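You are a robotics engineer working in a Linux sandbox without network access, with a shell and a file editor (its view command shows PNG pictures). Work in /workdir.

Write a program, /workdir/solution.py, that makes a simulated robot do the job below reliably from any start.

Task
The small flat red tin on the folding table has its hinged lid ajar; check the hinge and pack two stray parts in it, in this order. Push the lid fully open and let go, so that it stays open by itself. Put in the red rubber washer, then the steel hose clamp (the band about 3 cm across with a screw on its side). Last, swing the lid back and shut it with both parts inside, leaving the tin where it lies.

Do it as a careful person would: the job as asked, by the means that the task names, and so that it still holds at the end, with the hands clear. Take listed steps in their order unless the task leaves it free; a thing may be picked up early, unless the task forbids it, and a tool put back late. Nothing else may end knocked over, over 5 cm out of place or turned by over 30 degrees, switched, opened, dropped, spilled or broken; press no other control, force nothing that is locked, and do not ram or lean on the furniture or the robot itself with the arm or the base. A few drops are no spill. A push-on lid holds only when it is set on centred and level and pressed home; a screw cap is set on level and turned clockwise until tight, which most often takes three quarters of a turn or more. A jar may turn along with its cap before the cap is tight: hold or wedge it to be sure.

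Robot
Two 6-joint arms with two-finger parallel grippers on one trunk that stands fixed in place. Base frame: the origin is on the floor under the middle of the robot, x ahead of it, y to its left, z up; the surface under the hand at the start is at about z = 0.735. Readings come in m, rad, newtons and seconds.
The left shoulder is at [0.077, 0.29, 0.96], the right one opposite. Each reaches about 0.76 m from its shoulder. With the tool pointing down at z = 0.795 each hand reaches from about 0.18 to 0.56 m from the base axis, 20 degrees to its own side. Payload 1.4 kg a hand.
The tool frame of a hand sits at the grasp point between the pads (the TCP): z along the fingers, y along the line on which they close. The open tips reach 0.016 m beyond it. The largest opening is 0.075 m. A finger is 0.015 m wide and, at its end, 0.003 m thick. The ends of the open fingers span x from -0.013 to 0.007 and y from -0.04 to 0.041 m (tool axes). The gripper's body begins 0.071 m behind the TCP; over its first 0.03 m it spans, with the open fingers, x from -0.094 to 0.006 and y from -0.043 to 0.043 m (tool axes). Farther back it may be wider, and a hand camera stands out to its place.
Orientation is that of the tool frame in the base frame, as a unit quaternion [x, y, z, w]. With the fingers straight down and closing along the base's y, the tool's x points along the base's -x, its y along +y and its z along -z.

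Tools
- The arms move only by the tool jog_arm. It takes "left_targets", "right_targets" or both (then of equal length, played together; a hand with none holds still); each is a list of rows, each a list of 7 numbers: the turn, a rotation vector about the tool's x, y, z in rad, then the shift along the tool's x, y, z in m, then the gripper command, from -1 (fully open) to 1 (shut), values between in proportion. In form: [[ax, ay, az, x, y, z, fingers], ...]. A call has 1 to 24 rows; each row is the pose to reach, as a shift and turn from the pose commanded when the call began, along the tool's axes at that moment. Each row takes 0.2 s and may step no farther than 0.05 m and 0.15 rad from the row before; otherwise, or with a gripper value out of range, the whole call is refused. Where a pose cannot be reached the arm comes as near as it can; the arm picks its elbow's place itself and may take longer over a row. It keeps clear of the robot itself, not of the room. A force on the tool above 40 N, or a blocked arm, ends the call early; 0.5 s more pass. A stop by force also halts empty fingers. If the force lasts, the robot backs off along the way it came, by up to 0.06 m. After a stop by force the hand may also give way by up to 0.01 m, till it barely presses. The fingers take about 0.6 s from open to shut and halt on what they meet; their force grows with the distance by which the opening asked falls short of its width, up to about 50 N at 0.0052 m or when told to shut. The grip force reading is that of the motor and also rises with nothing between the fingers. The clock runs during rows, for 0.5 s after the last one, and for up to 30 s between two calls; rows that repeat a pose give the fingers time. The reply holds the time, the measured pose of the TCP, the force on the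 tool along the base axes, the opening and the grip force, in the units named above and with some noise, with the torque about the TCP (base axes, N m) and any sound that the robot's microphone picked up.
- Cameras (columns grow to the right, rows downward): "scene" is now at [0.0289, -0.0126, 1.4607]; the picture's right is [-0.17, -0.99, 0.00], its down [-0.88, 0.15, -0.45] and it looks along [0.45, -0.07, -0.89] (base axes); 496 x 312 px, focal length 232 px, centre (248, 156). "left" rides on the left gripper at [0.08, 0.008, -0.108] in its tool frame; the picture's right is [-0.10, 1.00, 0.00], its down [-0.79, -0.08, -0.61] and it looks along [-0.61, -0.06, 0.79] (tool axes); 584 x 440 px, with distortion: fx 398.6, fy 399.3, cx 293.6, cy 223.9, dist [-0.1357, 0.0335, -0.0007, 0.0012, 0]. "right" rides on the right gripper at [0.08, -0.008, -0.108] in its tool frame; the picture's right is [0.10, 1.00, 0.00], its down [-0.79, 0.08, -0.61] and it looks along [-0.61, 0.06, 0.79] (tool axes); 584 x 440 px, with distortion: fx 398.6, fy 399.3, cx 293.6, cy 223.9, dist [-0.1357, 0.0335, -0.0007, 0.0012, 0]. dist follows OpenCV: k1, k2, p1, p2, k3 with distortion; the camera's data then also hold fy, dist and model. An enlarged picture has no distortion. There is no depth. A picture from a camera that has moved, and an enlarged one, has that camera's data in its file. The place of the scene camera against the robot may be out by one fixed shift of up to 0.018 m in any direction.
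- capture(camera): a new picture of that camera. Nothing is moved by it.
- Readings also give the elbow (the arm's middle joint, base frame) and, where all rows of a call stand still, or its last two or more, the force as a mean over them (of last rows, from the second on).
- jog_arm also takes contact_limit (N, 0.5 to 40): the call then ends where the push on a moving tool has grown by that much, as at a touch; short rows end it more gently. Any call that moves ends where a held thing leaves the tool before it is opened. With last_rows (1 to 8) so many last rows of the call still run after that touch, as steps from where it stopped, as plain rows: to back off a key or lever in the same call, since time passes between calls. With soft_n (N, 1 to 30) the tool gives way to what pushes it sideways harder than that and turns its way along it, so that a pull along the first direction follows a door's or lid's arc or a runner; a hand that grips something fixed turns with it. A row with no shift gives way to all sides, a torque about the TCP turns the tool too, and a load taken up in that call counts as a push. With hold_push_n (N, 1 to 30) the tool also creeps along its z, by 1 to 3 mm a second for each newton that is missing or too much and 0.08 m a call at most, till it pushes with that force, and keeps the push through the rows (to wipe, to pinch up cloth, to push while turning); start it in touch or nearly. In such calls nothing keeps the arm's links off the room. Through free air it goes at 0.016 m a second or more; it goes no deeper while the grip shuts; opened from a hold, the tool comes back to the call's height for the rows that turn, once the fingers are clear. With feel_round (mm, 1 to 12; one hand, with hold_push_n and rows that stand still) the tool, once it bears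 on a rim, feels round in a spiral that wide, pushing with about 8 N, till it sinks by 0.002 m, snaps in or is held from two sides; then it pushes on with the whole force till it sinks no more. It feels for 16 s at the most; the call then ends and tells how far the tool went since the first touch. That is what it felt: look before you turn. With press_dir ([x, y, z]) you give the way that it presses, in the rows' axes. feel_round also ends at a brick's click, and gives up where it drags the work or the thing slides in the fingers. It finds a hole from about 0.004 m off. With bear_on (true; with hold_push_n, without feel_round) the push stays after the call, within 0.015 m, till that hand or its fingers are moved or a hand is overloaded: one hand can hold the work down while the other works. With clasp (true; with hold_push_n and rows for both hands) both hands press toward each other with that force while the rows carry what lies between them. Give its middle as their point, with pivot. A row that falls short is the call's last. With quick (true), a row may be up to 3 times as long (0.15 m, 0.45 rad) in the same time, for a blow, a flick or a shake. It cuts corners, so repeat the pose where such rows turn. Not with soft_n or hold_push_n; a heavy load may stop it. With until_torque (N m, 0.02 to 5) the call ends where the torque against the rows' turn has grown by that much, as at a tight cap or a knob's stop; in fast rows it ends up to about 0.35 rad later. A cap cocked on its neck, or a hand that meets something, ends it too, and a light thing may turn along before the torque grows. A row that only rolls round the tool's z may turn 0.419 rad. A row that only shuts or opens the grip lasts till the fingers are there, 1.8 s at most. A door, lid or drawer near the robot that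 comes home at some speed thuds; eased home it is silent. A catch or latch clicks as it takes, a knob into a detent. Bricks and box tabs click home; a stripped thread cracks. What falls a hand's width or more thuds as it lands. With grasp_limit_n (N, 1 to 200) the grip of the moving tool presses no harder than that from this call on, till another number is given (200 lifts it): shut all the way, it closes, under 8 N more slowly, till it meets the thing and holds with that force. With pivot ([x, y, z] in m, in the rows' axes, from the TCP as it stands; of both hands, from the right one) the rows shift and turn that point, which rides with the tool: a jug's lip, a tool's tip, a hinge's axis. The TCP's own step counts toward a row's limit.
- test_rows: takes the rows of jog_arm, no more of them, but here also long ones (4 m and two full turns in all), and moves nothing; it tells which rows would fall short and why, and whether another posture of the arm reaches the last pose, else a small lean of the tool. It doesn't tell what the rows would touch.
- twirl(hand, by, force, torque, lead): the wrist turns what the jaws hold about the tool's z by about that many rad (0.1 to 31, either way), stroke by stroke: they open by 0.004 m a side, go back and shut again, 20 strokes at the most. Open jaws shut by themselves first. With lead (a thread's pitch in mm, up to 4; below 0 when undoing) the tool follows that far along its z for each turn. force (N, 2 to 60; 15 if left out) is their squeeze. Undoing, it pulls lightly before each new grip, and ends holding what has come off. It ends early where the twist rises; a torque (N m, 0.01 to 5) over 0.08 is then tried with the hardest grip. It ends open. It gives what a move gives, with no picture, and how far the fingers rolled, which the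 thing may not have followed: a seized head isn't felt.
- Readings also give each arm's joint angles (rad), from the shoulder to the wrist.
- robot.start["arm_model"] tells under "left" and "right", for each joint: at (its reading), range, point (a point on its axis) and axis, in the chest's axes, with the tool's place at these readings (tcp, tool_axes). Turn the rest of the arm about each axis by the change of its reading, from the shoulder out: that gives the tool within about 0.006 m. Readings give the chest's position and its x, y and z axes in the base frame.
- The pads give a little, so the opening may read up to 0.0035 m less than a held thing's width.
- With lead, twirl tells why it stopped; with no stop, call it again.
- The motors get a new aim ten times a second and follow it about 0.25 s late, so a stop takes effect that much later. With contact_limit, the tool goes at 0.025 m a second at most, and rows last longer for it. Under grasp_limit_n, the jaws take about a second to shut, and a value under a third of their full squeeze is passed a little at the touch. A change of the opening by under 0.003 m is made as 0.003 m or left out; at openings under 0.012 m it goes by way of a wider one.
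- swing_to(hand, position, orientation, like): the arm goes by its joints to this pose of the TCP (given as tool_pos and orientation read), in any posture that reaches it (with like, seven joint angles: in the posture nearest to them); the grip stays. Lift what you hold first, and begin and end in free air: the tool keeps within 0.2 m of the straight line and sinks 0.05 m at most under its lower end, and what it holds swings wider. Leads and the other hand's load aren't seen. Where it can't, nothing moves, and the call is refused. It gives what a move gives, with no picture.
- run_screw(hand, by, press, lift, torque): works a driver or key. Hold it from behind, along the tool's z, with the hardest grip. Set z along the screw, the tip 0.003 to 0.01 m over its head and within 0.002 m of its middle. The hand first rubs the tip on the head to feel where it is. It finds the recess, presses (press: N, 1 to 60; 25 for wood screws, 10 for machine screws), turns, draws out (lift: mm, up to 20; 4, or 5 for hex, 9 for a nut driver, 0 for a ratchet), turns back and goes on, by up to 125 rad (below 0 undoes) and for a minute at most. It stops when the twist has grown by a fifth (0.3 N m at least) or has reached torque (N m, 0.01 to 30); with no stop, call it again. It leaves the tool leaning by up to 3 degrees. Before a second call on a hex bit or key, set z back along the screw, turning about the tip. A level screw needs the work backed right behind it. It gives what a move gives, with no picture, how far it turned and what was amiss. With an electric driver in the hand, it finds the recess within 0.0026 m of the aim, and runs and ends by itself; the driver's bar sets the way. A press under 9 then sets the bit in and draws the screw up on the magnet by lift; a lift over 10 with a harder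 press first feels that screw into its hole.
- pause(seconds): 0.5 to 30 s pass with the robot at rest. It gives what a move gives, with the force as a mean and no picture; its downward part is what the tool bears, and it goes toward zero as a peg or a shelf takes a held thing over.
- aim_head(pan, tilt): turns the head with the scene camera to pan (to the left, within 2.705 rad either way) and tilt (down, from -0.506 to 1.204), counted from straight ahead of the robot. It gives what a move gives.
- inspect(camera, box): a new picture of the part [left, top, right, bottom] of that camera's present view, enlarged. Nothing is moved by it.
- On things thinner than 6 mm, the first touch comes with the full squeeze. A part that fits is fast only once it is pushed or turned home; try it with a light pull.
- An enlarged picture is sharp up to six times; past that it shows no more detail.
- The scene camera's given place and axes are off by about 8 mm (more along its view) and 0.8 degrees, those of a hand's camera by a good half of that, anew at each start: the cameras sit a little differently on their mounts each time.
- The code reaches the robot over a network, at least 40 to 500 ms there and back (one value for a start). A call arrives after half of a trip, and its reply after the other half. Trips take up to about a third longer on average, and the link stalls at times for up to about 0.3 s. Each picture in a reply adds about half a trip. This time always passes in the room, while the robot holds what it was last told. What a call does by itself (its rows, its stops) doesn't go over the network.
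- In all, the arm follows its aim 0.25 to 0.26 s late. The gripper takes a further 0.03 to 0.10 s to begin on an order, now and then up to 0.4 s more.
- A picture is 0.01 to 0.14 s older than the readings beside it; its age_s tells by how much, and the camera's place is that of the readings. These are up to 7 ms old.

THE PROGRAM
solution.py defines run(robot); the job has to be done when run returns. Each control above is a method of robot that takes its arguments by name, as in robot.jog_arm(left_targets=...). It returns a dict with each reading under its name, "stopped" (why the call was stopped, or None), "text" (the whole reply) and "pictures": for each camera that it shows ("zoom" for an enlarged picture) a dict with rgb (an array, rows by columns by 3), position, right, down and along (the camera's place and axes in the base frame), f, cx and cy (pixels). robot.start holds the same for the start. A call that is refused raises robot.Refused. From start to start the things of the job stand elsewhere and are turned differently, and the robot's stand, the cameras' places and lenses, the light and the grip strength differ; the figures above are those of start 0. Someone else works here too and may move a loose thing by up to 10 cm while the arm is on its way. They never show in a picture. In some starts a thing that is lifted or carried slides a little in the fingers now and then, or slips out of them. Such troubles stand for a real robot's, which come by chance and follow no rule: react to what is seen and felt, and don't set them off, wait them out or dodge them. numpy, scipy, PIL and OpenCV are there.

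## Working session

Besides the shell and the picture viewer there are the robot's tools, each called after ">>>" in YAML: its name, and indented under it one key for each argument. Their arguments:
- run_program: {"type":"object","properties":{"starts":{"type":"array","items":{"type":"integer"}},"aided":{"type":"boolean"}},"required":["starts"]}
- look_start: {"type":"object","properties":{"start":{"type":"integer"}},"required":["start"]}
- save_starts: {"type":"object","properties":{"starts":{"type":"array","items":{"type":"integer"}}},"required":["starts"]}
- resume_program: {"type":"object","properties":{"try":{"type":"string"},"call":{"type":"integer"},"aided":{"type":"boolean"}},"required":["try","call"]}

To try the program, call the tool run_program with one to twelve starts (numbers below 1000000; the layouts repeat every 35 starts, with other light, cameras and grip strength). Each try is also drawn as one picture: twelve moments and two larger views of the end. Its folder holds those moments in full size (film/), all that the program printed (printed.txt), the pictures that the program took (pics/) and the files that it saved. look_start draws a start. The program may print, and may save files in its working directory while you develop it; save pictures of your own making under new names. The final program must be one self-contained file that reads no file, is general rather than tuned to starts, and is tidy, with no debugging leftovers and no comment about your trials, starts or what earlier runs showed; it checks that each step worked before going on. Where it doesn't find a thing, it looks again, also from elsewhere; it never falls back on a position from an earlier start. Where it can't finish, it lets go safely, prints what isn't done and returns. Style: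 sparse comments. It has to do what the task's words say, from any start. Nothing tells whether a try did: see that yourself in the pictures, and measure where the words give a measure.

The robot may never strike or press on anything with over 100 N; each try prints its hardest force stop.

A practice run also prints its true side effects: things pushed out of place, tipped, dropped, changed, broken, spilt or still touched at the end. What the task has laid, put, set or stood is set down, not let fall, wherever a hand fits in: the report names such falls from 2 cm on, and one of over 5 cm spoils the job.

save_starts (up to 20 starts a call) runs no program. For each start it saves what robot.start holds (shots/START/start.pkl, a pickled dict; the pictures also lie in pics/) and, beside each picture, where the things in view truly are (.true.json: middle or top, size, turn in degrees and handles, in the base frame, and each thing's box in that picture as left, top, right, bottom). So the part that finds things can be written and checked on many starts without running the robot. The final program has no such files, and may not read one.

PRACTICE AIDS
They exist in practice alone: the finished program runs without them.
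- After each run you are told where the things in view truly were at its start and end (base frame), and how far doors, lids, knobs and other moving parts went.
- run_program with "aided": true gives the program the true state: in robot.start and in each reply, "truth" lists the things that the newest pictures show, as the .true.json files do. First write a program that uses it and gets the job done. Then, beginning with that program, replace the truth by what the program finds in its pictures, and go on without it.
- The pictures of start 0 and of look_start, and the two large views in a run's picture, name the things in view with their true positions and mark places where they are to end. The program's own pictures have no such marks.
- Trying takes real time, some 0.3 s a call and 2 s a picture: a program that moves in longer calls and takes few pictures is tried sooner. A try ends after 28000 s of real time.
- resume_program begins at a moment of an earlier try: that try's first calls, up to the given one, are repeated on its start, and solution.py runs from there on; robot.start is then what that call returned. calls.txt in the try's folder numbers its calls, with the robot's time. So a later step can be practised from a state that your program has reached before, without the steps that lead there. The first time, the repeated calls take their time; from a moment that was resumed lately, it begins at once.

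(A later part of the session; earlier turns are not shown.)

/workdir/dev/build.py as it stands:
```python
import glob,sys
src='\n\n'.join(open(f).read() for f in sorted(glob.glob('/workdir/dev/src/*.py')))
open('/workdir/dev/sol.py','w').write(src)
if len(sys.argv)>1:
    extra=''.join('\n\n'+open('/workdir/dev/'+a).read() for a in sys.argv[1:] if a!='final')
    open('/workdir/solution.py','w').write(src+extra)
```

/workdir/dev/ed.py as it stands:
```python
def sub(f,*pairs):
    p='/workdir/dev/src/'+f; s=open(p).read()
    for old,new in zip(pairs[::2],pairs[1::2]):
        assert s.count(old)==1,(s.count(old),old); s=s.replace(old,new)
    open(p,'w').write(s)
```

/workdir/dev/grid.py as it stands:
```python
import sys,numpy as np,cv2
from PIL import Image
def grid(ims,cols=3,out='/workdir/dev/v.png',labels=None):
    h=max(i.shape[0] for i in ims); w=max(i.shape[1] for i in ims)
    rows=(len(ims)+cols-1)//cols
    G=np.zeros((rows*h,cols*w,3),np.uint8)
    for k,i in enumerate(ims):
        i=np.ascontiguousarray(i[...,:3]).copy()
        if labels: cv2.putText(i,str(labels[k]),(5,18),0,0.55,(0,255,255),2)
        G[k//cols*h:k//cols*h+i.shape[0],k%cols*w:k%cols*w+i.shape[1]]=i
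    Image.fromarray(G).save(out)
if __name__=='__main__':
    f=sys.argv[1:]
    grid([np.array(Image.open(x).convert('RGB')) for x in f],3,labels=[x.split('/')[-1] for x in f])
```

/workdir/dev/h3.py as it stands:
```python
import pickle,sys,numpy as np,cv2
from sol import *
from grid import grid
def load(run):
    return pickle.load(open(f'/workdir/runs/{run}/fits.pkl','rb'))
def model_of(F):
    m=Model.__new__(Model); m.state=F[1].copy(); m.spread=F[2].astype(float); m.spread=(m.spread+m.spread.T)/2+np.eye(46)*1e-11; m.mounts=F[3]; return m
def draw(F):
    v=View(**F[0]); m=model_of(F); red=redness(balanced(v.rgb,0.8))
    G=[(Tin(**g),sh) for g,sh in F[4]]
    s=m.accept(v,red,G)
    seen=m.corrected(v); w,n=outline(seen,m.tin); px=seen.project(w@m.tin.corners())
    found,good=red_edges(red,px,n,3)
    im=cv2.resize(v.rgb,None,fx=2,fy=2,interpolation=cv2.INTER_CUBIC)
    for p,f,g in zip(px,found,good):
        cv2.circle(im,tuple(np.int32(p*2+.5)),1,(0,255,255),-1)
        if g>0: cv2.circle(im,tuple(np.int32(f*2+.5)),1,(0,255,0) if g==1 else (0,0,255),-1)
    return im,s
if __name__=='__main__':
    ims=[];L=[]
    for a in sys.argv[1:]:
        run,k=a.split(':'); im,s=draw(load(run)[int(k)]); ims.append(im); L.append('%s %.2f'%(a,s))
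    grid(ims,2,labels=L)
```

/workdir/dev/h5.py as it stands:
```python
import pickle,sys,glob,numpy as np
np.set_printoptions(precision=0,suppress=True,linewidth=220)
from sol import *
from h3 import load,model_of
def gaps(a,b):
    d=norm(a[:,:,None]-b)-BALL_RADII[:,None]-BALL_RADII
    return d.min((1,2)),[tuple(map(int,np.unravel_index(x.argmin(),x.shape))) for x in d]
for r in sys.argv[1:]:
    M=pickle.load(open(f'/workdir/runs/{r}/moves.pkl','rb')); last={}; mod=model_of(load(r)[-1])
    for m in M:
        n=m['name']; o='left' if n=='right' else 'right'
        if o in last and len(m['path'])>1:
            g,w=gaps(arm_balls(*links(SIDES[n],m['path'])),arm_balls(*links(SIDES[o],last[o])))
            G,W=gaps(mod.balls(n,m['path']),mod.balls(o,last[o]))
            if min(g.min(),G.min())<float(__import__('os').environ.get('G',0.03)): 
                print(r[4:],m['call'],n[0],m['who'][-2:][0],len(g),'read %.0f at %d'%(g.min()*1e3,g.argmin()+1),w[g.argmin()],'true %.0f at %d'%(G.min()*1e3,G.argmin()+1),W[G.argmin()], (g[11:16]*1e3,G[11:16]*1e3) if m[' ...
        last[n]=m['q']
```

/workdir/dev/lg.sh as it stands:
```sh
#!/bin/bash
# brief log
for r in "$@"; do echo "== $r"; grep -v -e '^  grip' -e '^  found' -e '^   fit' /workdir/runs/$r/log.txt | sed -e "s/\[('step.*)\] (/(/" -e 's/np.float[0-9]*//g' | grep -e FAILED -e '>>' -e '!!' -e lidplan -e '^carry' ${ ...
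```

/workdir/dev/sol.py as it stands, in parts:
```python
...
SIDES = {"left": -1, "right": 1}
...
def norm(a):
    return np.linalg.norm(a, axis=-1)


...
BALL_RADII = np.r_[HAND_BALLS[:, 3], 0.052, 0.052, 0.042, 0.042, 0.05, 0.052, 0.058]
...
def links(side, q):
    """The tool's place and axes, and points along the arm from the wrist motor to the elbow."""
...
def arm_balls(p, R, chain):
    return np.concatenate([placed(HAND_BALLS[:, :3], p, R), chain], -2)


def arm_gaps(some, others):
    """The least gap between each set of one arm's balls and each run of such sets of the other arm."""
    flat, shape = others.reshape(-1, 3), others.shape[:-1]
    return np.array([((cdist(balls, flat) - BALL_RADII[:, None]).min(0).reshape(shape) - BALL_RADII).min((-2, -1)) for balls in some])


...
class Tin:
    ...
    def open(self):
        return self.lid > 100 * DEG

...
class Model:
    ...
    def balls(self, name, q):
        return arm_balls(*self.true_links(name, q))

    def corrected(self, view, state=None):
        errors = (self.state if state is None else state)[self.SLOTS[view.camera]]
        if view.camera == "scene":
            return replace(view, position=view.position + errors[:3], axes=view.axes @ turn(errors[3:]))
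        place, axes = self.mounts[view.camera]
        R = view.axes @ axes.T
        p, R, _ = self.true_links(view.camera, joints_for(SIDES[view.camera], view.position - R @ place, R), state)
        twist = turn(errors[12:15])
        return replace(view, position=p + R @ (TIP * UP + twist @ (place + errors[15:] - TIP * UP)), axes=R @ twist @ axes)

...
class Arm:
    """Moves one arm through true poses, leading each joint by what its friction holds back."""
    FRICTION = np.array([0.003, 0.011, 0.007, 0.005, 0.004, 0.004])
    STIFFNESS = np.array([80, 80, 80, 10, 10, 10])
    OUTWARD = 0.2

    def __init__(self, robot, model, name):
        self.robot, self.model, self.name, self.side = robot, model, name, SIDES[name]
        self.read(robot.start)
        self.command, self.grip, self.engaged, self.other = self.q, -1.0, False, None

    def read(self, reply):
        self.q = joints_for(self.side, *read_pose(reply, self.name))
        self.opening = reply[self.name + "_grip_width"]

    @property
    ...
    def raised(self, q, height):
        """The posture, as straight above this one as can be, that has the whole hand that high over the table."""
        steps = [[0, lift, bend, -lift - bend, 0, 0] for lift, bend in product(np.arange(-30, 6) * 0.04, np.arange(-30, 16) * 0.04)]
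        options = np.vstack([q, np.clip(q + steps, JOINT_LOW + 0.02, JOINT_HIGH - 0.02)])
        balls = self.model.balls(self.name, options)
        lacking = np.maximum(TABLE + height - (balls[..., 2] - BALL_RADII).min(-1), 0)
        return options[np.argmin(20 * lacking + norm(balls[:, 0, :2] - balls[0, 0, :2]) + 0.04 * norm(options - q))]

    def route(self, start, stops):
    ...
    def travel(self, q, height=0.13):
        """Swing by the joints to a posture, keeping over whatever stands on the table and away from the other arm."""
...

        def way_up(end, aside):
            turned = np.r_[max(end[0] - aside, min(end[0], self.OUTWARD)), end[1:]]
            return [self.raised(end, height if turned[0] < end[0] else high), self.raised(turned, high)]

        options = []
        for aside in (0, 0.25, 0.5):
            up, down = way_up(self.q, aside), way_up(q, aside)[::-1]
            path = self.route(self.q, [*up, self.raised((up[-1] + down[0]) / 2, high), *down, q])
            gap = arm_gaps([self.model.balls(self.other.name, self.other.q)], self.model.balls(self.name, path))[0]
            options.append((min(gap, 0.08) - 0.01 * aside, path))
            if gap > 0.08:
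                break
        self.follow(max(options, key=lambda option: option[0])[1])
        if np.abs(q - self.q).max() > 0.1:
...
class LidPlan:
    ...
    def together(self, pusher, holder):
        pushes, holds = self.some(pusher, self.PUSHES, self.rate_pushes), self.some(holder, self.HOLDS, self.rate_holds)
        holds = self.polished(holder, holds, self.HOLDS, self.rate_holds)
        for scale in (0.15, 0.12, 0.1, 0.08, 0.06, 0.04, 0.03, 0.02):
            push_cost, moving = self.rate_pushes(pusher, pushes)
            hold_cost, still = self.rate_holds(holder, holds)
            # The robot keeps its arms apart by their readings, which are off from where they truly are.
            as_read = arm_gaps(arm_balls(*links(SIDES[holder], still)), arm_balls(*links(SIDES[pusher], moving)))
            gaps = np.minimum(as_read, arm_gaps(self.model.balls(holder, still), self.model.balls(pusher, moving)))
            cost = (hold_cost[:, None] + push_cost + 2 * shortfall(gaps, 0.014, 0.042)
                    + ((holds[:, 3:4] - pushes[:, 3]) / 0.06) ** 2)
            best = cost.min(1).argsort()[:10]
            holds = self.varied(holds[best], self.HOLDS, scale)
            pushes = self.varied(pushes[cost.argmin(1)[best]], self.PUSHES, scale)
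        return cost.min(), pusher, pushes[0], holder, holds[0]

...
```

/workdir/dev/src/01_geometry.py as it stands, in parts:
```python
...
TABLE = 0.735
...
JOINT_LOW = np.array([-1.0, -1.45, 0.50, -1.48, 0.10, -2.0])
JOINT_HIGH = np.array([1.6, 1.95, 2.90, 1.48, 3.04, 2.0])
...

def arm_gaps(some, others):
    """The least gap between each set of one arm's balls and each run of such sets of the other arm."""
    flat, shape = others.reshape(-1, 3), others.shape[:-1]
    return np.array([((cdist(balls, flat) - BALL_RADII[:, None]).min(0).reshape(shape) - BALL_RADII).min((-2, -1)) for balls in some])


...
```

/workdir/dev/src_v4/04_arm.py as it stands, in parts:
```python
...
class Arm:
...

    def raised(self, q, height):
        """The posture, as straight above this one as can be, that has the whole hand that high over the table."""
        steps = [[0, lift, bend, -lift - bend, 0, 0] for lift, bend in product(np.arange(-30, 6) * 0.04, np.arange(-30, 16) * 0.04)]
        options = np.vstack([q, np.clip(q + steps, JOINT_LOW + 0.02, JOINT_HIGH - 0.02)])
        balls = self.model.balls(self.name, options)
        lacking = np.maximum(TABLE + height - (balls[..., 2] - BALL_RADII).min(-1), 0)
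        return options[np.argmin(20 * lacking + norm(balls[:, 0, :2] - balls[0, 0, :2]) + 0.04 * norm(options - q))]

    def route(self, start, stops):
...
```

```bash
cd /workdir; EXTRA='press.* 4.5' dev/lg.sh 026_start26 026_start61 026_start96 026_start73 026_start108 026_start59 026_start20 026_start21 | grep -v '^carry' | cut -c1-125; for r in runs/026_*; do tail -2 $r/log.txt | grep check | sed 's/.*TRUE//'; done
```

```text
== 026_start26
lidplan 44->130 c5.6 P r [21 55] lean35@ -60 x@-173 H l [-55 -34] lean26@ 166 x@  75
  press left 4.5 [-2.3 -0.2 -1.1] (0.3750 -0.1340 yaw -5.1 lid 44.9) n [-42 244   3] t0 h [-92 124   4] t0
lidplan 130->55 c2.3 P l [-18   0] lean40@  56 x@-109 H r [-58 -21] lean27@-139 x@ -49
  >> tin moved [4. 2. 0.] call 157 ['g', 'press', 'follow', 'follow', 'jog']
  press right 4.5 [-0.3 -1.   0.5] (0.3800 -0.1310 yaw -4.6 lid 130.0) n [-27   1   7] t0 h [24  2  9] t0
lidplan 54->0 c0.0 P r [0 0] lean19@-172 x@-173 H -
  !! call 185 heard: thud
== 026_start61
lidplan 45->130 c6.5 P r [19 24] lean35@ -59 x@-173 H l [-58 -29] lean44@ 139 x@  95
  press left 4.5 [-0.9 -0.9 -0.2] (0.3750 -0.1340 yaw -5.1 lid 44.9) n [-42 244   3] t0 h [-92 124   4] t0
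FAILED 130 Failed('the hose clamp is not where it was') (0.3760 -0.1330 yaw -4.6 lid 130.0) n [-20   3   7] t0 h [-15  84   4
lidplan 130->55 c2.2 P l [-19  12] lean40@  56 x@-109 H r [-58 -21] lean25@-125 x@ -37
  press right 4.5 [-0.9 -2.1 -1. ] (0.3760 -0.1330 yaw -4.6 lid 130.0) n [-19   3   7] t0 h [-15  84   4] t0
lidplan 55->130 c4.5 P r [ 8 11] lean34@ -55 x@ 137 H l [-58 -27] lean16@ 143 x@  53
  press left 4.5 [-0.8 -0.5 -1.4] (0.3780 -0.1320 yaw -4.6 lid 55.9) n [-20   3   7] t0 h [-17 155   4] t0
  >> tin moved [0.  2.  1.1] call 227 ['swing_lid', 'push_lid', 'follow', 'follow', 'jog']
lidplan 130->55 c2.0 P l [-18   1] lean40@  55 x@-109 H r [-58 -22] lean26@-140 x@ -52
  press right 4.5 [-0.9 -0.3 -1. ] (0.3780 -0.1290 yaw -3.4 lid 130.0) n [-19   3   7] t0 h [22 -6  8] t0
lidplan 56->0 c0.0 P r [0 0] lean32@ 143 x@-143 H -
  !! call 305 heard: thud
== 026_start96
lidplan 45->130 c4.8 P r [23 72] lean36@ -62 x@-170 H l [-55 -34] lean28@ 173 x@  83
  press left 4.5 [-0.9  0.3 -2.1] (0.3750 -0.1340 yaw -5.1 lid 44.9) n [-42 244   3] t0 h [-92 124   4] t0
lidplan 130->55 c2.0 P l [-18   3] lean39@  56 x@-108 H r [-58 -24] lean25@-132 x@ -43
  >> tin moved [2.  1.  0.6] call 162 ['g', 'press', 'follow', 'follow', 'jog']
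  press right 4.5 [-1.1 -2.3 -0.8] (0.3780 -0.1310 yaw -4.6 lid 130.0) n [-26   3   7] t0 h [23  3  9] t0
lidplan 55->0 c0.0 P l [0 0] lean29@ 143 x@-138 H -
== 026_start73
FAILED 65 Failed('the hose clamp is not where it was') (0.3750 -0.0840 yaw -5.1 lid 45.0) n [-28 227   3] t0 h [ 36 100   4] 
lidplan 45->130 c6.9 P r [21  0] lean39@ -56 x@-168 H l [-59 -30] lean22@ 150 x@  57
  press left 4.5 [-1.9 -0.9 -2. ] (0.3750 -0.0840 yaw -5.1 lid 44.9) n [-28 227   3] t0 h [ 28 154   4] t0
  >> tin moved [0.  2.  1.7] call 118 ['swing_lid', 'push_lid', 'follow', 'follow', 'jog']
lidplan 130->55 c2.5 P l [-25   0] lean41@  79 x@ 177 H r [-58 -25] lean21@-127 x@ -37
  press right 4.5 [-2.4 -1.1 -2.6] (0.3750 -0.0820 yaw -3.4 lid 130.0) n [-25   0   7] t0 h [21  1  9] t0
lidplan 57->0 c0.0 P l [0 0] lean32@  94 x@ 130 H -
  !! call 225 heard: thud
== 026_start108
lidplan 44->130 c6.6 P r [11 30] lean35@ -57 x@-175 H l [-59 -18] lean42@ 144 x@  93
  press left 4.5 [-1.5  0.5 -0.4] (0.3750 -0.0840 yaw -5.1 lid 44.9) n [-28 227   3] t0 h [-32 153   4] t0
  >> tin moved [0.  2.  1.1] call 108 ['swing_lid', 'push_lid', 'follow', 'follow', 'jog']
lidplan 130->55 c2.6 P l [-27   0] lean41@  58 x@-104 H r [-59 -23] lean21@-128 x@ -43
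  press right 4.5 [-0.8  0.6 -0.8] (0.3770 -0.0820 yaw -3.4 lid 130.0) n [-22  -1   7] t0 h [22  3  8] t0
lidplan 55->0 c0.0 P l [0 0] lean30@ 116 x@  63 H -
  !! call 207 heard: thud
== 026_start59
lidplan 44->130 c5.9 P r [11 21] lean30@ -58 x@-176 H l [-59 -20] lean35@ 157 x@  66
  press left 4.5 [ 0.  -0.2 -1. ] (0.3750 -0.0340 yaw -5.1 lid 44.9) n [-107  242    3] t0 h [ 54 262   4] t0
lidplan 130->55 c2.6 P l [-25   0] lean41@  65 x@-104 H r [-58 -21] lean21@-139 x@ -49
  press right 4.5 [-1.3 -1.1 -1.2] (0.3760 -0.0330 yaw -4.0 lid 130.0) n [-25   0   7] t0 h [ 22 -12   8] t0
lidplan 56->0 c0.0 P l [0 0] lean35@  72 x@ 107 H -
  !! call 184 heard: thud
== 026_start20
lidplan 44->130 c2.5 P r [25  0] lean36@  12 x@ 112 H l [-33  -3] lean51@-108 x@ -31
  press left 4.5 [-6.2  1.8 -2.7] (0.3760 -0.0380 yaw 176.6 lid 44.6) n [  2 -72   3] t0 h [108 -49   4] t0
  !! call 68 right hand out of reach, approached as far as the arm can: row 21 (row 21: the arm would meet the other arm; sho
FAILED 68 Failed('the right arm did not get through (it fell short)') (0.3760 -0.0380 yaw 176.6 lid 44.4) n [  2 -72   3] t0 
  >> tin moved [1.  3.  1.1] call 71 ['back_off', 'glide', 'follow', 'follow', 'jog']
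lidplan 44->130 c2.4 P r [15 16] lean38@   8 x@ 106 H l [-34  -1] lean56@-110 x@ -32
  press left 4.5 [-0.9  0.1 -2. ] (0.3760 -0.0350 yaw 177.7 lid 44.2) n [  1 -69   3] t0 h [107 -48   4] t0
  !! call 87 right hand out of reach, approached as far as the arm can: row 20 (row 20: the arm would meet the other arm; sho
FAILED 87 Failed('the right arm did not get through (it fell short)') (0.3760 -0.0350 yaw 177.7 lid 44.0) n [  1 -69   3] t0 
lidplan 43->130 c2.5 P l [-1  0] lean38@-120 x@  31 H r [ 49 -37] lean36@   0 x@  91
  press right 4.5 [-0.2  0.2 -0.4] (0.3770 -0.0340 yaw 177.7 lid 43.7) n [  2 -68   3] t0 h [108 -47   4] t0
lidplan 130->55 c2.3 P r [-11 171] lean38@  90 x@  -0 H l [ 40 -11] lean40@ -77 x@   9
  press left 4.5 [ 0.5  1.  -1.9] (0.3770 -0.0360 yaw 178.3 lid 130.0) n [23  2  7] t0 h [-23  -6   8] t0
lidplan 53->0 c0.0 P l [0 0] lean27@ -99 x@ -67 H -
  !! call 210 heard: thud
== 026_start21
lidplan 44->130 c2.3 P l [-2 21] lean38@-130 x@  74 H r [ 40 -37] lean32@  -2 x@  88
  press right 4.5 [-1.   1.7 -1.2] (0.3850 0.0070 yaw -177.7 lid 44.7) n [97 24  3] t0 h [ -52 -164    4] t0
FAILED 101 Failed('the washer is not where it was') (0.3850 0.0060 yaw -177.1 lid 130.0) n [80 91  3] t0 h [ -53 -165    4] t
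lidplan 129->55 c0.6 P r [-24   6] lean40@  78 x@ -18 H l [ -6 -13] lean45@ -50 x@  26
  press left 4.5 [-0.8  1.4 -2.4] (0.3860 0.0050 yaw -177.1 lid 130.0) n [81 90  3] t0 h [ -52 -166    4] t0
lidplan 53->130 c2.0 P l [-1  2] lean38@-133 x@  75 H r [ 36 -35] lean34@   4 x@  94
  >> tin moved [ 1.   2.  -1.1] call 175 ['g', 'press', 'follow', 'follow', 'jog']
  press right 4.5 [-0.4  0.7 -1.4] (0.3870 0.0070 yaw -178.3 lid 53.0) n [109 -29   3] t0 h [ -48 -165    4] t0
lidplan 129->55 c0.7 P r [-21   7] lean42@ 108 x@   6 H l [  5 -15] lean42@ -53 x@  19
  press left 4.5 [-1.3  2.5 -2.1] (0.3870 0.0070 yaw -178.3 lid 130.0) n [24  2  7] t0 h [-24  -3   8] t0
lidplan 54->0 c0.0 P r [0 0] lean16@  61 x@ -13 H -
  !! call 279 heard: thud
 (0.3770 -0.0820 yaw -3.4 lid -0.0) n [-21  -1   7] t0 h [22  2  8] t0
 (0.3760 -0.0350 yaw 178.3 lid -0.0) n [23  2  7] t0 h [-24  -6   8] t0
 (0.3860 0.0070 yaw -178.3 lid -0.0) n [24  2  7] t0 h [-24  -4   8] t0
 (0.3800 -0.1310 yaw -4.6 lid -0.0) n [-26   1   7] t0 h [24  2  8] t0
 (0.3770 -0.0330 yaw -4.0 lid -0.0) n [-25   0   7] t0 h [ 22 -12   8] t0
 (0.3790 -0.1300 yaw -3.4 lid -0.0) n [-20   4   7] t0 h [21 -5  8] t0
 (0.3750 -0.0820 yaw -3.4 lid -0.0) n [-25   0   7] t0 h [21  0  8] t0
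 (0.3790 -0.1310 yaw -4.6 lid -0.0) n [-26   3   7] t0 h [23  3  8] t0
```

```bash
cd /workdir; for r in runs/026_*; do echo $r; grep -m2 found $r/log.txt | cut -c1-130; done; grep 'hand view.*clamp' runs/026_start26/log.txt runs/026_start20/log.txt | cut -d: -f2| cut -c1-140;  grep -A22 'FAILED' runs/026_start73/log.txt | grep -v fit | cut -c1-150 | head -20
```

```text
runs/026_start108
  found washer  [(0.72, 0.85, (-29, 227))] rival [(0.19, 0.32, (127, 47)), (0.18, 0.31, (128, 48))]
  found hose clamp  [(0.78, 0.78, (-23, 75))] rival [(0.58, 0.58, (-33, 227)), (0.56, 0.56, (228, 165))]
runs/026_start20
  found washer  [(0.69, 0.82, (3, -73))] rival [(0.25, 0.38, (-73, -9)), (0.21, 0.34, (-129, 2))]
  found hose clamp  [(0.79, 0.79, (107, -52))] rival [(0.6, 0.6, (6, -74)), (0.58, 0.58, (1, -76))]
runs/026_start21
  found washer  [(0.76, 0.89, (97, 23))] rival [(0.26, 0.39, (10, 38)), (0.2, 0.33, (-61, -25))]
  found hose clamp  [(0.65, 0.65, (-50, -167))] rival [(0.59, 0.59, (99, 25)), (0.59, 0.59, (99, 23))]
runs/026_start26
  found washer  [(0.75, 0.88, (-43, 243))] rival [(0.2, 0.33, (122, 45)), (0.19, 0.32, (128, 48))]
  found hose clamp  [(0.73, 0.73, (-91, 121))] rival [(0.59, 0.59, (-47, 244)), (0.46, 0.46, (221, 161))]
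runs/026_start59
  found washer  [(0.67, 0.8, (-107, 241))] rival [(0.22, 0.35, (126, 46)), (0.16, 0.29, (126, 48))]
  found hose clamp  [(0.66, 0.66, (51, 261))] rival [(0.53, 0.53, (-111, 241)), (0.51, 0.51, (228, 165))]
runs/026_start61
  found washer  [(0.72, 0.85, (-43, 244))] rival [(0.2, 0.33, (125, 46)), (0.18, 0.31, (128, 48))]
  found hose clamp  [(0.72, 0.72, (-91, 122))] rival [(0.61, 0.61, (-48, 244)), (0.53, 0.53, (226, 165))]
runs/026_start73
  found washer  [(0.71, 0.84, (-29, 227))] rival [(0.24, 0.37, (126, 47)), (0.19, 0.32, (126, 47))]
  found hose clamp  [(0.79, 0.79, (-23, 77))] rival [(0.55, 0.55, (-33, 226)), (0.52, 0.52, (226, 164))]
runs/026_start96
  found washer  [(0.73, 0.86, (-43, 244))] rival [(0.2, 0.33, (126, 48)), (0.2, 0.33, (127, 48))]
  found hose clamp  [(0.73, 0.73, (-92, 121))] rival [(0.57, 0.57, (-47, 244)), (0.47, 0.47, (201, -196))]
  hand view left hose clamp [(0.46, [0.604, 0.011]), (0.46, [0.614, 0.011]), (0.45, [0.463, -0.255])]
  hand view left hose clamp [(0.68, [0.408, -0.256]), (0.53, [0.303, -0.001]), (0.48, [0.367, -0.256])]
  hand view left hose clamp [(0.68, [0.411, -0.256]), (0.58, [0.371, -0.255]), (0.38, [0.43, -0.243])]
  hand view right hose clamp [(0.59, [0.474, 0.033]), (0.48, [0.374, -0.218]), (0.45, [0.377, -0.206])]
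  hand view right hose clamp [(0.74, [0.456, -0.26]), (0.65, [0.407, -0.255]), (0.53, [0.538, -0.338])]
  hand view right hose clamp [(0.76, [0.412, -0.252]), (0.53, [0.3, -0.004]), (0.52, [0.3, -0.002])]
  hand view left hose clamp [(0.57, [0.558, 0.069]), (0.56, [0.375, 0.027]), (0.52, [0.612, 0.05])]
  hand view left hose clamp [(0.58, [0.377, 0.031]), (0.58, [0.269, 0.014]), (0.54, [0.269, 0.014])]
  hand view left hose clamp [(0.79, [0.269, 0.015]), (0.68, [0.402, -0.217]), (0.57, [0.372, 0.031])]
  hand view right hose clamp [(0.5, [0.468, 0.074]), (0.44, [0.399, 0.03]), (0.43, [0.375, 0.031])]
  hand view right hose clamp [(0.64, [0.4, -0.215]), (0.62, [0.557, 0.072]), (0.5, [0.61, 0.053])]
  hand view right hose clamp [(0.73, [0.403, -0.21]), (0.58, [0.267, 0.013]), (0.54, [0.371, 0.025])]
FAILED 65 Failed('the hose clamp is not where it was') [('step', 1357), ('move_aside', 1334), ('carry', 1286), ('look_closely', 1224)] (0.3750 -0.0840
check t=147 call 67 (0.3778 -0.0838 yaw -4.7 lid 44.7) TRUE (0.3750 -0.0840 yaw -5.1 lid 45.0) n [-28 227   3] t0 h [ 36 100   4] t0
  found washer  [(0.83, 0.84, (-29, 227))] rival [(0.02, 0.23, (88, -17)), (0.0, 0.27, (-39, 27))]
  found hose clamp  [(0.68, 0.68, (39, 99))] rival [(0.49, 0.56, (-33, 226)), (0.42, 0.5, (227, 164))]
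carry hose clamp c1.2 left z [ 0.17 -0.03 -0.98] y [0.17 0.98 0.  ] [0. 1. 0.] to [ 30. 150.   0.]
  grip left (0.047,) 0.0469 0.1
  close look hose clamp [(np.float64(0.79), [1.0, 0.5]), (np.float64(0.32), [-11.5, 3.5])]
  press left 1.6 [-2.9  2.6 -0.7] (0.3750 -0.0840 yaw -5.1 lid 45.0) n [-28 227   3] t0 h [ 36 100   4] t0
  grip left (0,) 0.0231 14.7
  grip left (0.0351,) 0.0352 0.0
check t=187 call 93 (0.3783 -0.0837 yaw -4.7 lid 44.7) TRUE (0.3750 -0.0840 yaw -5.1 lid 45.0) n [-28 227   3] t0 h [ 28 154   4] t0
  found washer  [(0.83, 0.84, (-29, 227))] rival [(0.02, 0.23, (89, -18)), (0.0, 0.25, (43, -83))]
  found hose clamp  [(0.88, 0.76, (31, 155))] rival [(0.55, 0.55, (-33, 226)), (0.47, 0.55, (226, 164))]
lidplan 45->130 c6.9 P r [21  0] lean39@ -56 x@-168 H l [-59 -30] lean22@ 150 x@  57
  grip left (0,) 0.0 3.5
  settle left 103 [[0.1, 2.5, -4.0], [1.0, -1.7, 0.9], [0.8, -2.9, 1.1], [-0.3, 1.3, -2.5], [-0.9, 0.9, -1.5]]
  press left 4.5 [-1.9 -0.9 -2. ] (0.3750 -0.0840 yaw -5.1 lid 44.9) n [-28 227   3] t0 h [ 28 154   4] t0
```

```bash
cd /workdir/dev; export OMP_NUM_THREADS=1; G=0.06 python h5.py 026_start20; grep -e '!!' ../runs/026_start20/log.txt | cut -c1-260; python - <<'EOF'
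import pickle,numpy as np
from sol import *
from h5 import gaps
np.set_printoptions(precision=2,suppress=True,linewidth=200)
M=pickle.load(open('/workdir/runs/026_start20/moves.pkl','rb')); last={}
for m in M:
    if m['call'] in (68,87):
        o=last['left']; print('left',o['q'],o['c']); print(m['who'],len(m['path']),m['q'],m['path'][-1])
        g,w=gaps(arm_balls(*links(1,m['path'])),arm_balls(*links(-1,o['q']))); print(g*1e3,w[-8:])
        A=arm_balls(*links(1,m['q'])); B=arm_balls(*links(-1,o['q'])); d=norm(A[:,None]-B)-BALL_RADII[:,None]-BALL_RADII
        for k in np.argsort(d.ravel())[:5]:
            i,j=np.unravel_index(k,d.shape); print(i,j,round(d[i,j]*1e3),A[i],B[j])
    last[m['name']]=m
EOF
```

```text
start20 68 r line_up 28 read 28 at 22 (17, 21) true 48 at 24 (17, 23) 
start20 69 r retreat 21 read 43 at 1 (17, 21) true 63 at 1 (17, 21) 
start20 87 r line_up 27 read 21 at 23 (17, 23) true 40 at 23 (17, 23) 
start20 88 r retreat 20 read 42 at 1 (17, 21) true 61 at 1 (17, 21) 
start20 108 l line_up 19 read 48 at 19 (16, 17) true 75 at 19 (0, 5) 
start20 110 l go_in 6 read 33 at 6 (0, 0) true 44 at 6 (0, 0) 
start20 114 l swing_lid 8 read 35 at 1 (0, 0) true 45 at 1 (0, 0) 
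start20 115 l swing_lid 6 read 39 at 1 (6, 5) true 59 at 1 (6, 7) 
start20 117 l swing_lid 30 read 43 at 1 (6, 5) true 60 at 30 (23, 18) 
start20 118 l push_lid 3 read 49 at 1 (23, 18) true 64 at 1 (23, 18) 
start20 197 r swing_lid 24 read 29 at 24 (0, 4) true 39 at 24 (0, 7) 
start20 198 r push_lid 3 read 32 at 1 (0, 4) true 43 at 1 (0, 7) 
start20 199 r back_off 6 read 42 at 1 (0, 9) true 56 at 1 (0, 7) 
  !! call 68 right hand out of reach, approached as far as the arm can: row 21 (row 21: the arm would meet the other arm; short by 0.003 m and 0.0 rad)
  !! call 87 right hand out of reach, approached as far as the arm can: row 20 (row 20: the arm would meet the other arm; short by 0.01 m and 0.017 rad)
  !! call 210 heard: thud
left [ 0.54  1.11  1.26  0.56  0.76 -0.17] [ 0.54  1.14  1.27  0.55  0.83 -0.19]
['step', 'swing_lid', 'push_lid', 'line_up', 'travel'] 28 [ 0.88  0.24  1.9   0.65  2.06 -0.95] [ 1.14  0.46  2.1   0.22  2.06 -0.94]
[332.14 317.9  303.49 288.95 274.33 259.66 245.   230.38 215.88 199.77 183.98 168.62 153.84 139.79 126.68 114.71 101.01  79.13  59.23  43.17  32.45  28.47  31.82  30.12  32.45  38.39  48.4   61.53] [(17, 21), (17, 21), (17, 21), (17, 23), (17, 23), (17, 23), (17, 23), (17, 23)]
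17 21 34 [ 0.3  -0.    1.08] [0.35 0.12 1.08]
9 19 47 [ 0.35 -0.    0.99] [0.43 0.08 0.99]
17 20 48 [ 0.3  -0.    1.08] [0.39 0.1  1.03]
17 22 52 [ 0.3  -0.    1.08] [0.32 0.15 1.12]
9 20 53 [ 0.35 -0.    0.99] [0.39 0.1  1.03]
left [ 0.51  1.14  1.24  0.55  0.67 -0.25] [ 0.51  1.17  1.26  0.55  0.73 -0.26]
['step', 'swing_lid', 'push_lid', 'line_up', 'travel'] 27 [ 0.87  0.3   1.82  0.68  2.13 -0.86] [ 1.14  0.52  2.04  0.24  2.12 -0.86]
[340.12 325.53 310.84 295.88 279.34 262.66 245.9  229.13 212.44 195.9  179.63 163.75 148.42 133.82 118.88  99.44  75.81  54.84  37.9   26.75  23.    24.8   20.62  24.03  30.54  41.45  55.69] [(17, 21), (17, 21), (17, 23), (17, 23), (17, 23), (17, 23), (17, 23), (17, 23)]
17 21 29 [0.32 0.01 1.08] [0.36 0.13 1.07]
17 22 44 [0.32 0.01 1.08] [0.32 0.15 1.11]
9 19 45 [ 0.37 -0.    1.  ] [0.43 0.09 0.98]
17 20 47 [0.32 0.01 1.08] [0.4  0.11 1.02]
9 20 49 [ 0.37 -0.    1.  ] [0.4  0.11 1.02]
```

```bash
cd /workdir/dev; export OMP_NUM_THREADS=1; cat > t18.py <<'EOF'
import pickle,numpy as np,glob
from sol import *
from h3 import load,model_of
def routes(A,q,height=0.13):
    high = height if min(q[0], A.q[0]) > A.OUTWARD else 0.23
    out=[]
    for L in (0,1):
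      for aside in (0,0.25,0.5):
        def way_up(end):
            turned = np.r_[max(end[0] - aside, min(end[0], A.OUTWARD)), end[1:]]
            h=height if turned[0] < end[0] else high
            return [A.raised(end, h)]+[A.raised(turned,h)]*L+[A.raised(turned, high)]
        up, down = way_up(A.q), way_up(q)[::-1]
        path = A.route(A.q, [*up, A.raised((up[-1] + down[0]) / 2, high), *down, q])
        out.append(min(arm_gaps([A.model.balls(A.other.name, A.other.q)], A.model.balls(A.name, path))[0],arm_gaps([arm_balls(*links(A.other.side,A.other.q))],arm_balls(*links(A.side,path)))[0]))
    return np.array(out)
for r in sorted(glob.glob('/workdir/runs/02[4-6]_*')):
    r=r.split('/')[-1]; M=pickle.load(open(f'/workdir/runs/{r}/moves.pkl','rb')); last={}; mod=model_of(load(r)[-1])
    for m in M:
        n=m['name']; o='left' if n=='right' else 'right'
        if o in last and m['who'][-1]=='travel' and 'push_lid' in m['who']:
            A=Arm.__new__(Arm); B=Arm.__new__(Arm); A.model=mod; A.name=n; A.side=SIDES[n]; A.q=m['q0']; A.other=B; B.name=o; B.side=SIDES[o]; B.q=last[o]
            g=routes(A,m['path'][-1])
            if g[:3].max()<0.05: print(r,m['call'],n,np.round(g*1e3))
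        last[n]=m['q']
EOF
python t18.py
```

```text
024_start36 48 left [ -7.  -6.   1.  -7. -18. -21.]
024_start36 70 left [ -1.  -3.   2.  -1. -24. -29.]
024_start36 91 left [21. 34. 36. 21. 36. 36.]
024_start36 127 left [12. 22. 26. 12. 29. 29.]
024_start36 151 left [15. 27. 30. 15. 31. 31.]
024_start38 83 right [48. 48. 48. 48. 48. 48.]
025_start29 49 right [47. 47. 47. 47. 47. 47.]
025_start36 49 left [20. 29. 30. 20. 30. 30.]
026_start20 68 right [15. 27. 28. 15. 32. 32.]
026_start20 87 right [ 7. 18. 21.  7. 24. 24.]
026_start20 108 left [48. 48. 48. 48. 48. 48.]
026_start61 231 right [37. 35. 35. 37. 35. 35.]
```

```bash
cd /workdir/dev; export OMP_NUM_THREADS=1; cat > e1.py <<'EOF'
from ed import sub
sub('04_arm.py','''        def way_up(end, aside):
            turned = np.r_[max(end[0] - aside, min(end[0], self.OUTWARD)), end[1:]]
            return [self.raised(end, height if turned[0] < end[0] else high), self.raised(turned, high)]

        options = []
        for aside in (0, 0.25, 0.5):
            up, down = way_up(self.q, aside), way_up(q, aside)[::-1]
            path = self.route(self.q, [*up, self.raised((up[-1] + down[0]) / 2, high), *down, q])
            gap = arm_gaps([self.model.balls(self.other.name, self.other.q)], self.model.balls(self.name, path))[0]
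            options.append((min(gap, 0.08) - 0.01 * aside, path))
            if gap > 0.08:
                break
''','''        def way_up(end, detour):
            if end[0] < self.OUTWARD or not detour.any():
                return [self.raised(end, high)]
            aside = np.clip(end + detour, np.r_[self.OUTWARD, JOINT_LOW[1:] + 0.1], JOINT_HIGH - 0.1)
            return [self.raised(end, height), self.raised(aside, high)]

        options = []
        for detour in self.DETOURS:
            up, down = way_up(self.q, detour), way_up(q, detour)[::-1]
            path = self.route(self.q, [*up, self.raised((up[-1] + down[0]) / 2, high), *down, q])
            gap = self.model.arm_gaps(self.other.name, self.other.q[None], self.name, path[None]).item()
            options.append((gap - 0.005 * norm(detour), path))
            if gap > 0.055:
                break
''','''    OUTWARD = 0.2
''','''    OUTWARD = 0.2
    DETOURS = np.array([[0.0] * 6] + [[-aside, out, -2 * out, out, 0, roll] for roll, out, aside
                                      in product([0, 0.7, -0.7], [0, 0.2, -0.2], [0.25, 0.5])])
''')
sub('01_geometry.py','''def arm_gaps(some, others):
    """The least gap between each set of one arm's balls and each run of such sets of the other arm."""
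''','''def ball_gaps(some, others):
''')
sub('02_model.py','''    def corrected(self''','''    def arm_gaps(self, name, postures, other, runs):
        """The least gap between each posture of one arm and each run of the other: truly, or as read, which the robot goes by."""
        as_read = ball_gaps(arm_balls(*links(SIDES[name], postures)), arm_balls(*links(SIDES[other], runs)))
        return np.minimum(as_read, ball_gaps(self.balls(name, postures), self.balls(other, runs)))

    def corrected(self''')
sub('05_plan.py','''            # The robot keeps its arms apart by their readings, which are off from where they truly are.
            as_read = arm_gaps(arm_balls(*links(SIDES[holder], still)), arm_balls(*links(SIDES[pusher], moving)))
            gaps = np.minimum(as_read, arm_gaps(self.model.balls(holder, still), self.model.balls(pusher, moving)))
''','''            gaps = self.model.arm_gaps(holder, still, pusher, moving)
''')
EOF
python e1.py; python build.py; cat > t18.py <<'EOF'
import pickle,numpy as np,glob,time
from sol import *
from h3 import load,model_of
for r in sorted(glob.glob('/workdir/runs/02[4-6]_*')):
    r=r.split('/')[-1]; M=pickle.load(open(f'/workdir/runs/{r}/moves.pkl','rb')); last={}; mod=model_of(load(r)[-1])
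    for m in M:
        n=m['name']; o='left' if n=='right' else 'right'
        if o in last and m['who'][-1]=='travel' and 'push_lid' in m['who']:
            A=Arm.__new__(Arm); B=Arm.__new__(Arm); A.model=mod; A.name=n; A.side=SIDES[n]; A.q=m['q0']; A.other=B; B.name=o; B.side=SIDES[o]; B.q=last[o]
            out=[]
            def follow(p): out.append(p); A.q=p[-1]
            A.follow=follow; t=time.time(); A.travel(m['path'][-1]); p=out[0]
            g=mod.arm_gaps(o,B.q[None],n,p[:,None])[0]; g0=mod.arm_gaps(o,B.q[None],n,m['path'][None]).item(); low=(mod.balls(n,p)[...,2]-BALL_RADII).min(1)-TABLE
            if min(g.min(),g0)<0.042: print(r,m['call'],n,'was %.0f now %.0f ends %.0f'%(g0*1e3,g.min()*1e3,min(g[0],g[-1])*1e3),len(p),'%.1fs'%(time.time()-t),np.round(low[-10:]*100).astype(int))
        last[n]=m['q']
EOF
python t18.py
```

```text
024_start36 48 left was -7 now 19 ends 49 24 0.4s [23 22 21 19 18 16 14 12 10  7]
024_start36 70 left was -1 now 25 ends 48 24 0.4s [24 22 21 20 18 16 14 12 10  7]
024_start36 91 left was 21 now 36 ends 57 24 0.4s [23 22 21 19 18 16 14 12 10  7]
024_start36 127 left was 12 now 29 ends 42 29 0.3s [23 22 21 20 18 17 15 12 10  8]
024_start36 151 left was 15 now 31 ends 50 29 0.5s [23 22 21 20 18 17 15 12 10  8]
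025_start36 49 left was 30 now 29 ends 52 24 0.4s [24 24 22 20 18 16 14 12 10  8]
026_start20 68 right was 28 now 32 ends 62 28 0.3s [23 22 21 19 17 16 14 12  9  7]
026_start20 87 right was 21 now 24 ends 56 27 0.3s [23 22 21 19 17 16 14 12  9  7]
026_start61 231 right was 37 now 37 ends 37 15 0.2s [25 25 25 26 26 26 26 27 27 27]
```

```bash
cd /workdir/dev; export OMP_NUM_THREADS=1; sed -i "s/np.round(low\[-10:\]\*100).astype(int))/np.round(low[-10:]*100).astype(int),np.round(g[-10:]*1e3).astype(int),np.round(p[-10:,0],2))/" t18.py; sed -i 's/^import pickle/import numpy; numpy.set_printoptions(linewidth=250)\nimport pickle/' t18.py; python t18.py | cut -c1-230
```

```text
024_start36 48 left was -7 now 19 ends 49 24 0.2s [23 22 21 19 18 16 14 12 10  7] [83 63 47 38 32 25 19 31 45 49] [0.94 0.98 1.02 1.06 1.11 1.15 1.19 1.19 1.19 1.19]
024_start36 70 left was -1 now 25 ends 48 24 0.2s [24 22 21 20 18 16 14 12 10  7] [84 62 44 33 32 30 25 37 44 48] [0.94 0.99 1.03 1.07 1.11 1.15 1.19 1.19 1.19 1.19]
024_start36 91 left was 21 now 36 ends 57 24 0.2s [23 22 21 19 18 16 14 12 10  7] [131 111  93  77  63  48  36  38  45  57] [0.91 0.96 1.   1.04 1.08 1.12 1.16 1.16 1.16 1.16]
024_start36 127 left was 12 now 29 ends 42 29 0.2s [23 22 21 20 18 17 15 12 10  8] [124 104  85  69  56  41  29  37  47  42] [0.89 0.93 0.98 1.02 1.06 1.1  1.14 1.14 1.14 1.14]
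024_start36 151 left was 15 now 31 ends 50 29 0.2s [23 22 21 20 18 17 15 12 10  8] [119 100  83  69  56  42  31  38  49  50] [0.89 0.93 0.97 1.02 1.06 1.1  1.14 1.14 1.14 1.14]
025_start36 49 left was 30 now 29 ends 52 24 0.2s [24 24 22 20 18 16 14 12 10  8] [77 64 48 37 34 29 30 34 41 52] [0.83 0.9  0.95 1.   1.05 1.1  1.15 1.15 1.15 1.15]
026_start20 68 right was 28 now 32 ends 62 28 0.2s [23 22 21 19 17 16 14 12  9  7] [123 103  85  71  53  40  32  38  48  62] [0.89 0.93 0.97 1.01 1.05 1.1  1.14 1.14 1.14 1.14]
026_start20 87 right was 21 now 24 ends 56 27 0.2s [23 22 21 19 17 16 14 12  9  7] [117  97  79  63  45  31  24  31  41  56] [0.89 0.93 0.98 1.02 1.06 1.1  1.14 1.14 1.14 1.14]
026_start61 231 right was 37 now 37 ends 37 15 0.2s [25 25 25 26 26 26 26 27 27 27] [ 93  83  74  68  66  68  73  83  95 110] [ 0.18  0.15  0.11  0.07  0.04 -0.   -0.04 -0.08 -0.11 -0.15]
```

```bash
cd /workdir/dev; export OMP_NUM_THREADS=1; cat > e1.py <<'EOF'
from ed import sub
sub('04_arm.py','''        def way_up(end, detour):
            if end[0] < self.OUTWARD or not detour.any():
                return [self.raised(end, high)]
            aside = np.clip(end + detour, np.r_[self.OUTWARD, JOINT_LOW[1:] + 0.1], JOINT_HIGH - 0.1)
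            return [self.raised(end, height), self.raised(aside, high)]

        options = []
        for detour in self.DETOURS:
            up, down = way_up(self.q, detour), way_up(q, detour)[::-1]
            path = self.route(self.q, [*up, self.raised((up[-1] + down[0]) / 2, high), *down, q])
            gap = self.model.arm_gaps(self.other.name, self.other.q[None], self.name, path[None]).item()
            options.append((gap - 0.005 * norm(detour), path))
            if gap > 0.055:
                break
''','''        def way_up(end, aside):
            turned = np.r_[max(end[0] - aside, min(end[0], self.OUTWARD)), end[1:]]
            return [self.raised(end, height if turned[0] < end[0] else high), self.raised(turned, high)]

        options = []
        for aside in (0, 0.25, 0.5):
            up, down = way_up(self.q, aside), way_up(q, aside)[::-1]
            path = self.route(self.q, [*up, self.raised((up[-1] + down[0]) / 2, high), *down, q])
            gap = self.gaps(path).min()
            options.append((gap - 0.01 * aside, path))
            if gap > 0.07:
                break
''','''    DETOURS = np.array([[0.0] * 6] + [[-aside, out, -2 * out, out, 0, roll] for roll, out, aside
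                                      in product([0, 0.7, -0.7], [0, 0.2, -0.2], [0.25, 0.5])])
''','','''    def raised(self, q, height):
        """The posture, as straight above this one as can be, that has the whole hand that high over the table."""
        steps = [[0, lift, bend, -lift - bend, 0, 0] for lift, bend in product(np.arange(-30, 6) * 0.04, np.arange(-30, 16) * 0.04)]
''','''    def gaps(self, postures):
        return self.model.arm_gaps(self.other.name, self.other.q[None], self.name, postures[:, None])[0]

    def raised(self, q, height):
        """The posture, as straight above this one as the other arm allows, that has the whole hand that high over the table."""
        steps = [[-aside, lift, bend, -lift - bend, 0, 0]
                 for aside, lift, bend in product([0, 0.05, 0.1], np.arange(-30, 6) * 0.04, np.arange(-30, 16) * 0.04)]
''','''        return options[np.argmin(20 * lacking + norm(balls[:, 0, :2] - balls[0, 0, :2]) + 0.04 * norm(options - q))]
''','''        cost = 20 * lacking + norm(balls[:, 0, :2] - balls[0, 0, :2]) + 0.04 * norm(options - q)
        near = cost.argsort()[:400]
        return options[near[np.argmin(cost[near] + 3 * np.maximum(0.05 - self.gaps(options[near]), 0))]]
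''')
EOF
python e1.py; python build.py; python t18.py | cut -c1-230
```

```text
024_start36 48 left was -7 now 10 ends 49 25 0.3s [28 25 23 20 18 15 13 11  9  7] [31 17 10 13 25 36 51 51 52 49] [0.98 1.01 1.05 1.08 1.12 1.15 1.19 1.19 1.19 1.19]
024_start36 70 left was -1 now 28 ends 48 23 0.3s [23 23 23 23 20 18 15 12 10  7] [52 45 46 49 35 28 29 38 46 48] [0.94 1.03 1.11 1.19 1.19 1.19 1.19 1.19 1.19 1.19]
024_start36 91 left was 21 now 47 ends 57 24 0.3s [21 20 19 17 16 15 14 12 10  7] [70 57 49 47 51 48 52 49 51 57] [0.79 0.85 0.91 0.98 1.04 1.1  1.16 1.16 1.16 1.16]
024_start36 127 left was 12 now 37 ends 42 28 0.2s [22 20 19 17 16 15 13 12 10  8] [68 53 42 37 41 48 53 53 51 42] [0.71 0.79 0.86 0.93 1.   1.07 1.14 1.14 1.14 1.14]
024_start36 151 left was 15 now 39 ends 50 28 0.3s [23 23 21 19 17 15 13 12 10  8] [60 50 41 39 45 47 55 54 58 50] [0.84 0.89 0.94 0.99 1.04 1.09 1.14 1.14 1.14 1.14]
025_start36 49 left was 30 now 45 ends 52 24 0.2s [24 24 22 20 18 16 14 12 10  8] [77 64 52 45 46 45 49 46 47 52] [0.83 0.9  0.95 1.   1.05 1.1  1.15 1.15 1.15 1.15]
026_start20 68 right was 28 now 38 ends 62 28 0.2s [21 19 18 17 16 14 13 11  9  7] [61 47 39 38 43 44 49 49 54 62] [0.76 0.82 0.89 0.95 1.01 1.07 1.14 1.14 1.14 1.14]
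026_start20 87 right was 21 now 38 ends 56 27 0.2s [21 20 18 17 16 15 14 12  9  7] [59 45 38 38 42 42 49 46 48 56] [0.77 0.83 0.89 0.95 1.02 1.08 1.14 1.14 1.14 1.14]
026_start61 231 right was 37 now 37 ends 37 15 0.2s [25 25 25 26 26 26 26 27 27 27] [ 93  83  74  68  66  68  73  83  95 110] [ 0.18  0.15  0.11  0.07  0.04 -0.   -0.04 -0.08 -0.11 -0.15]
```

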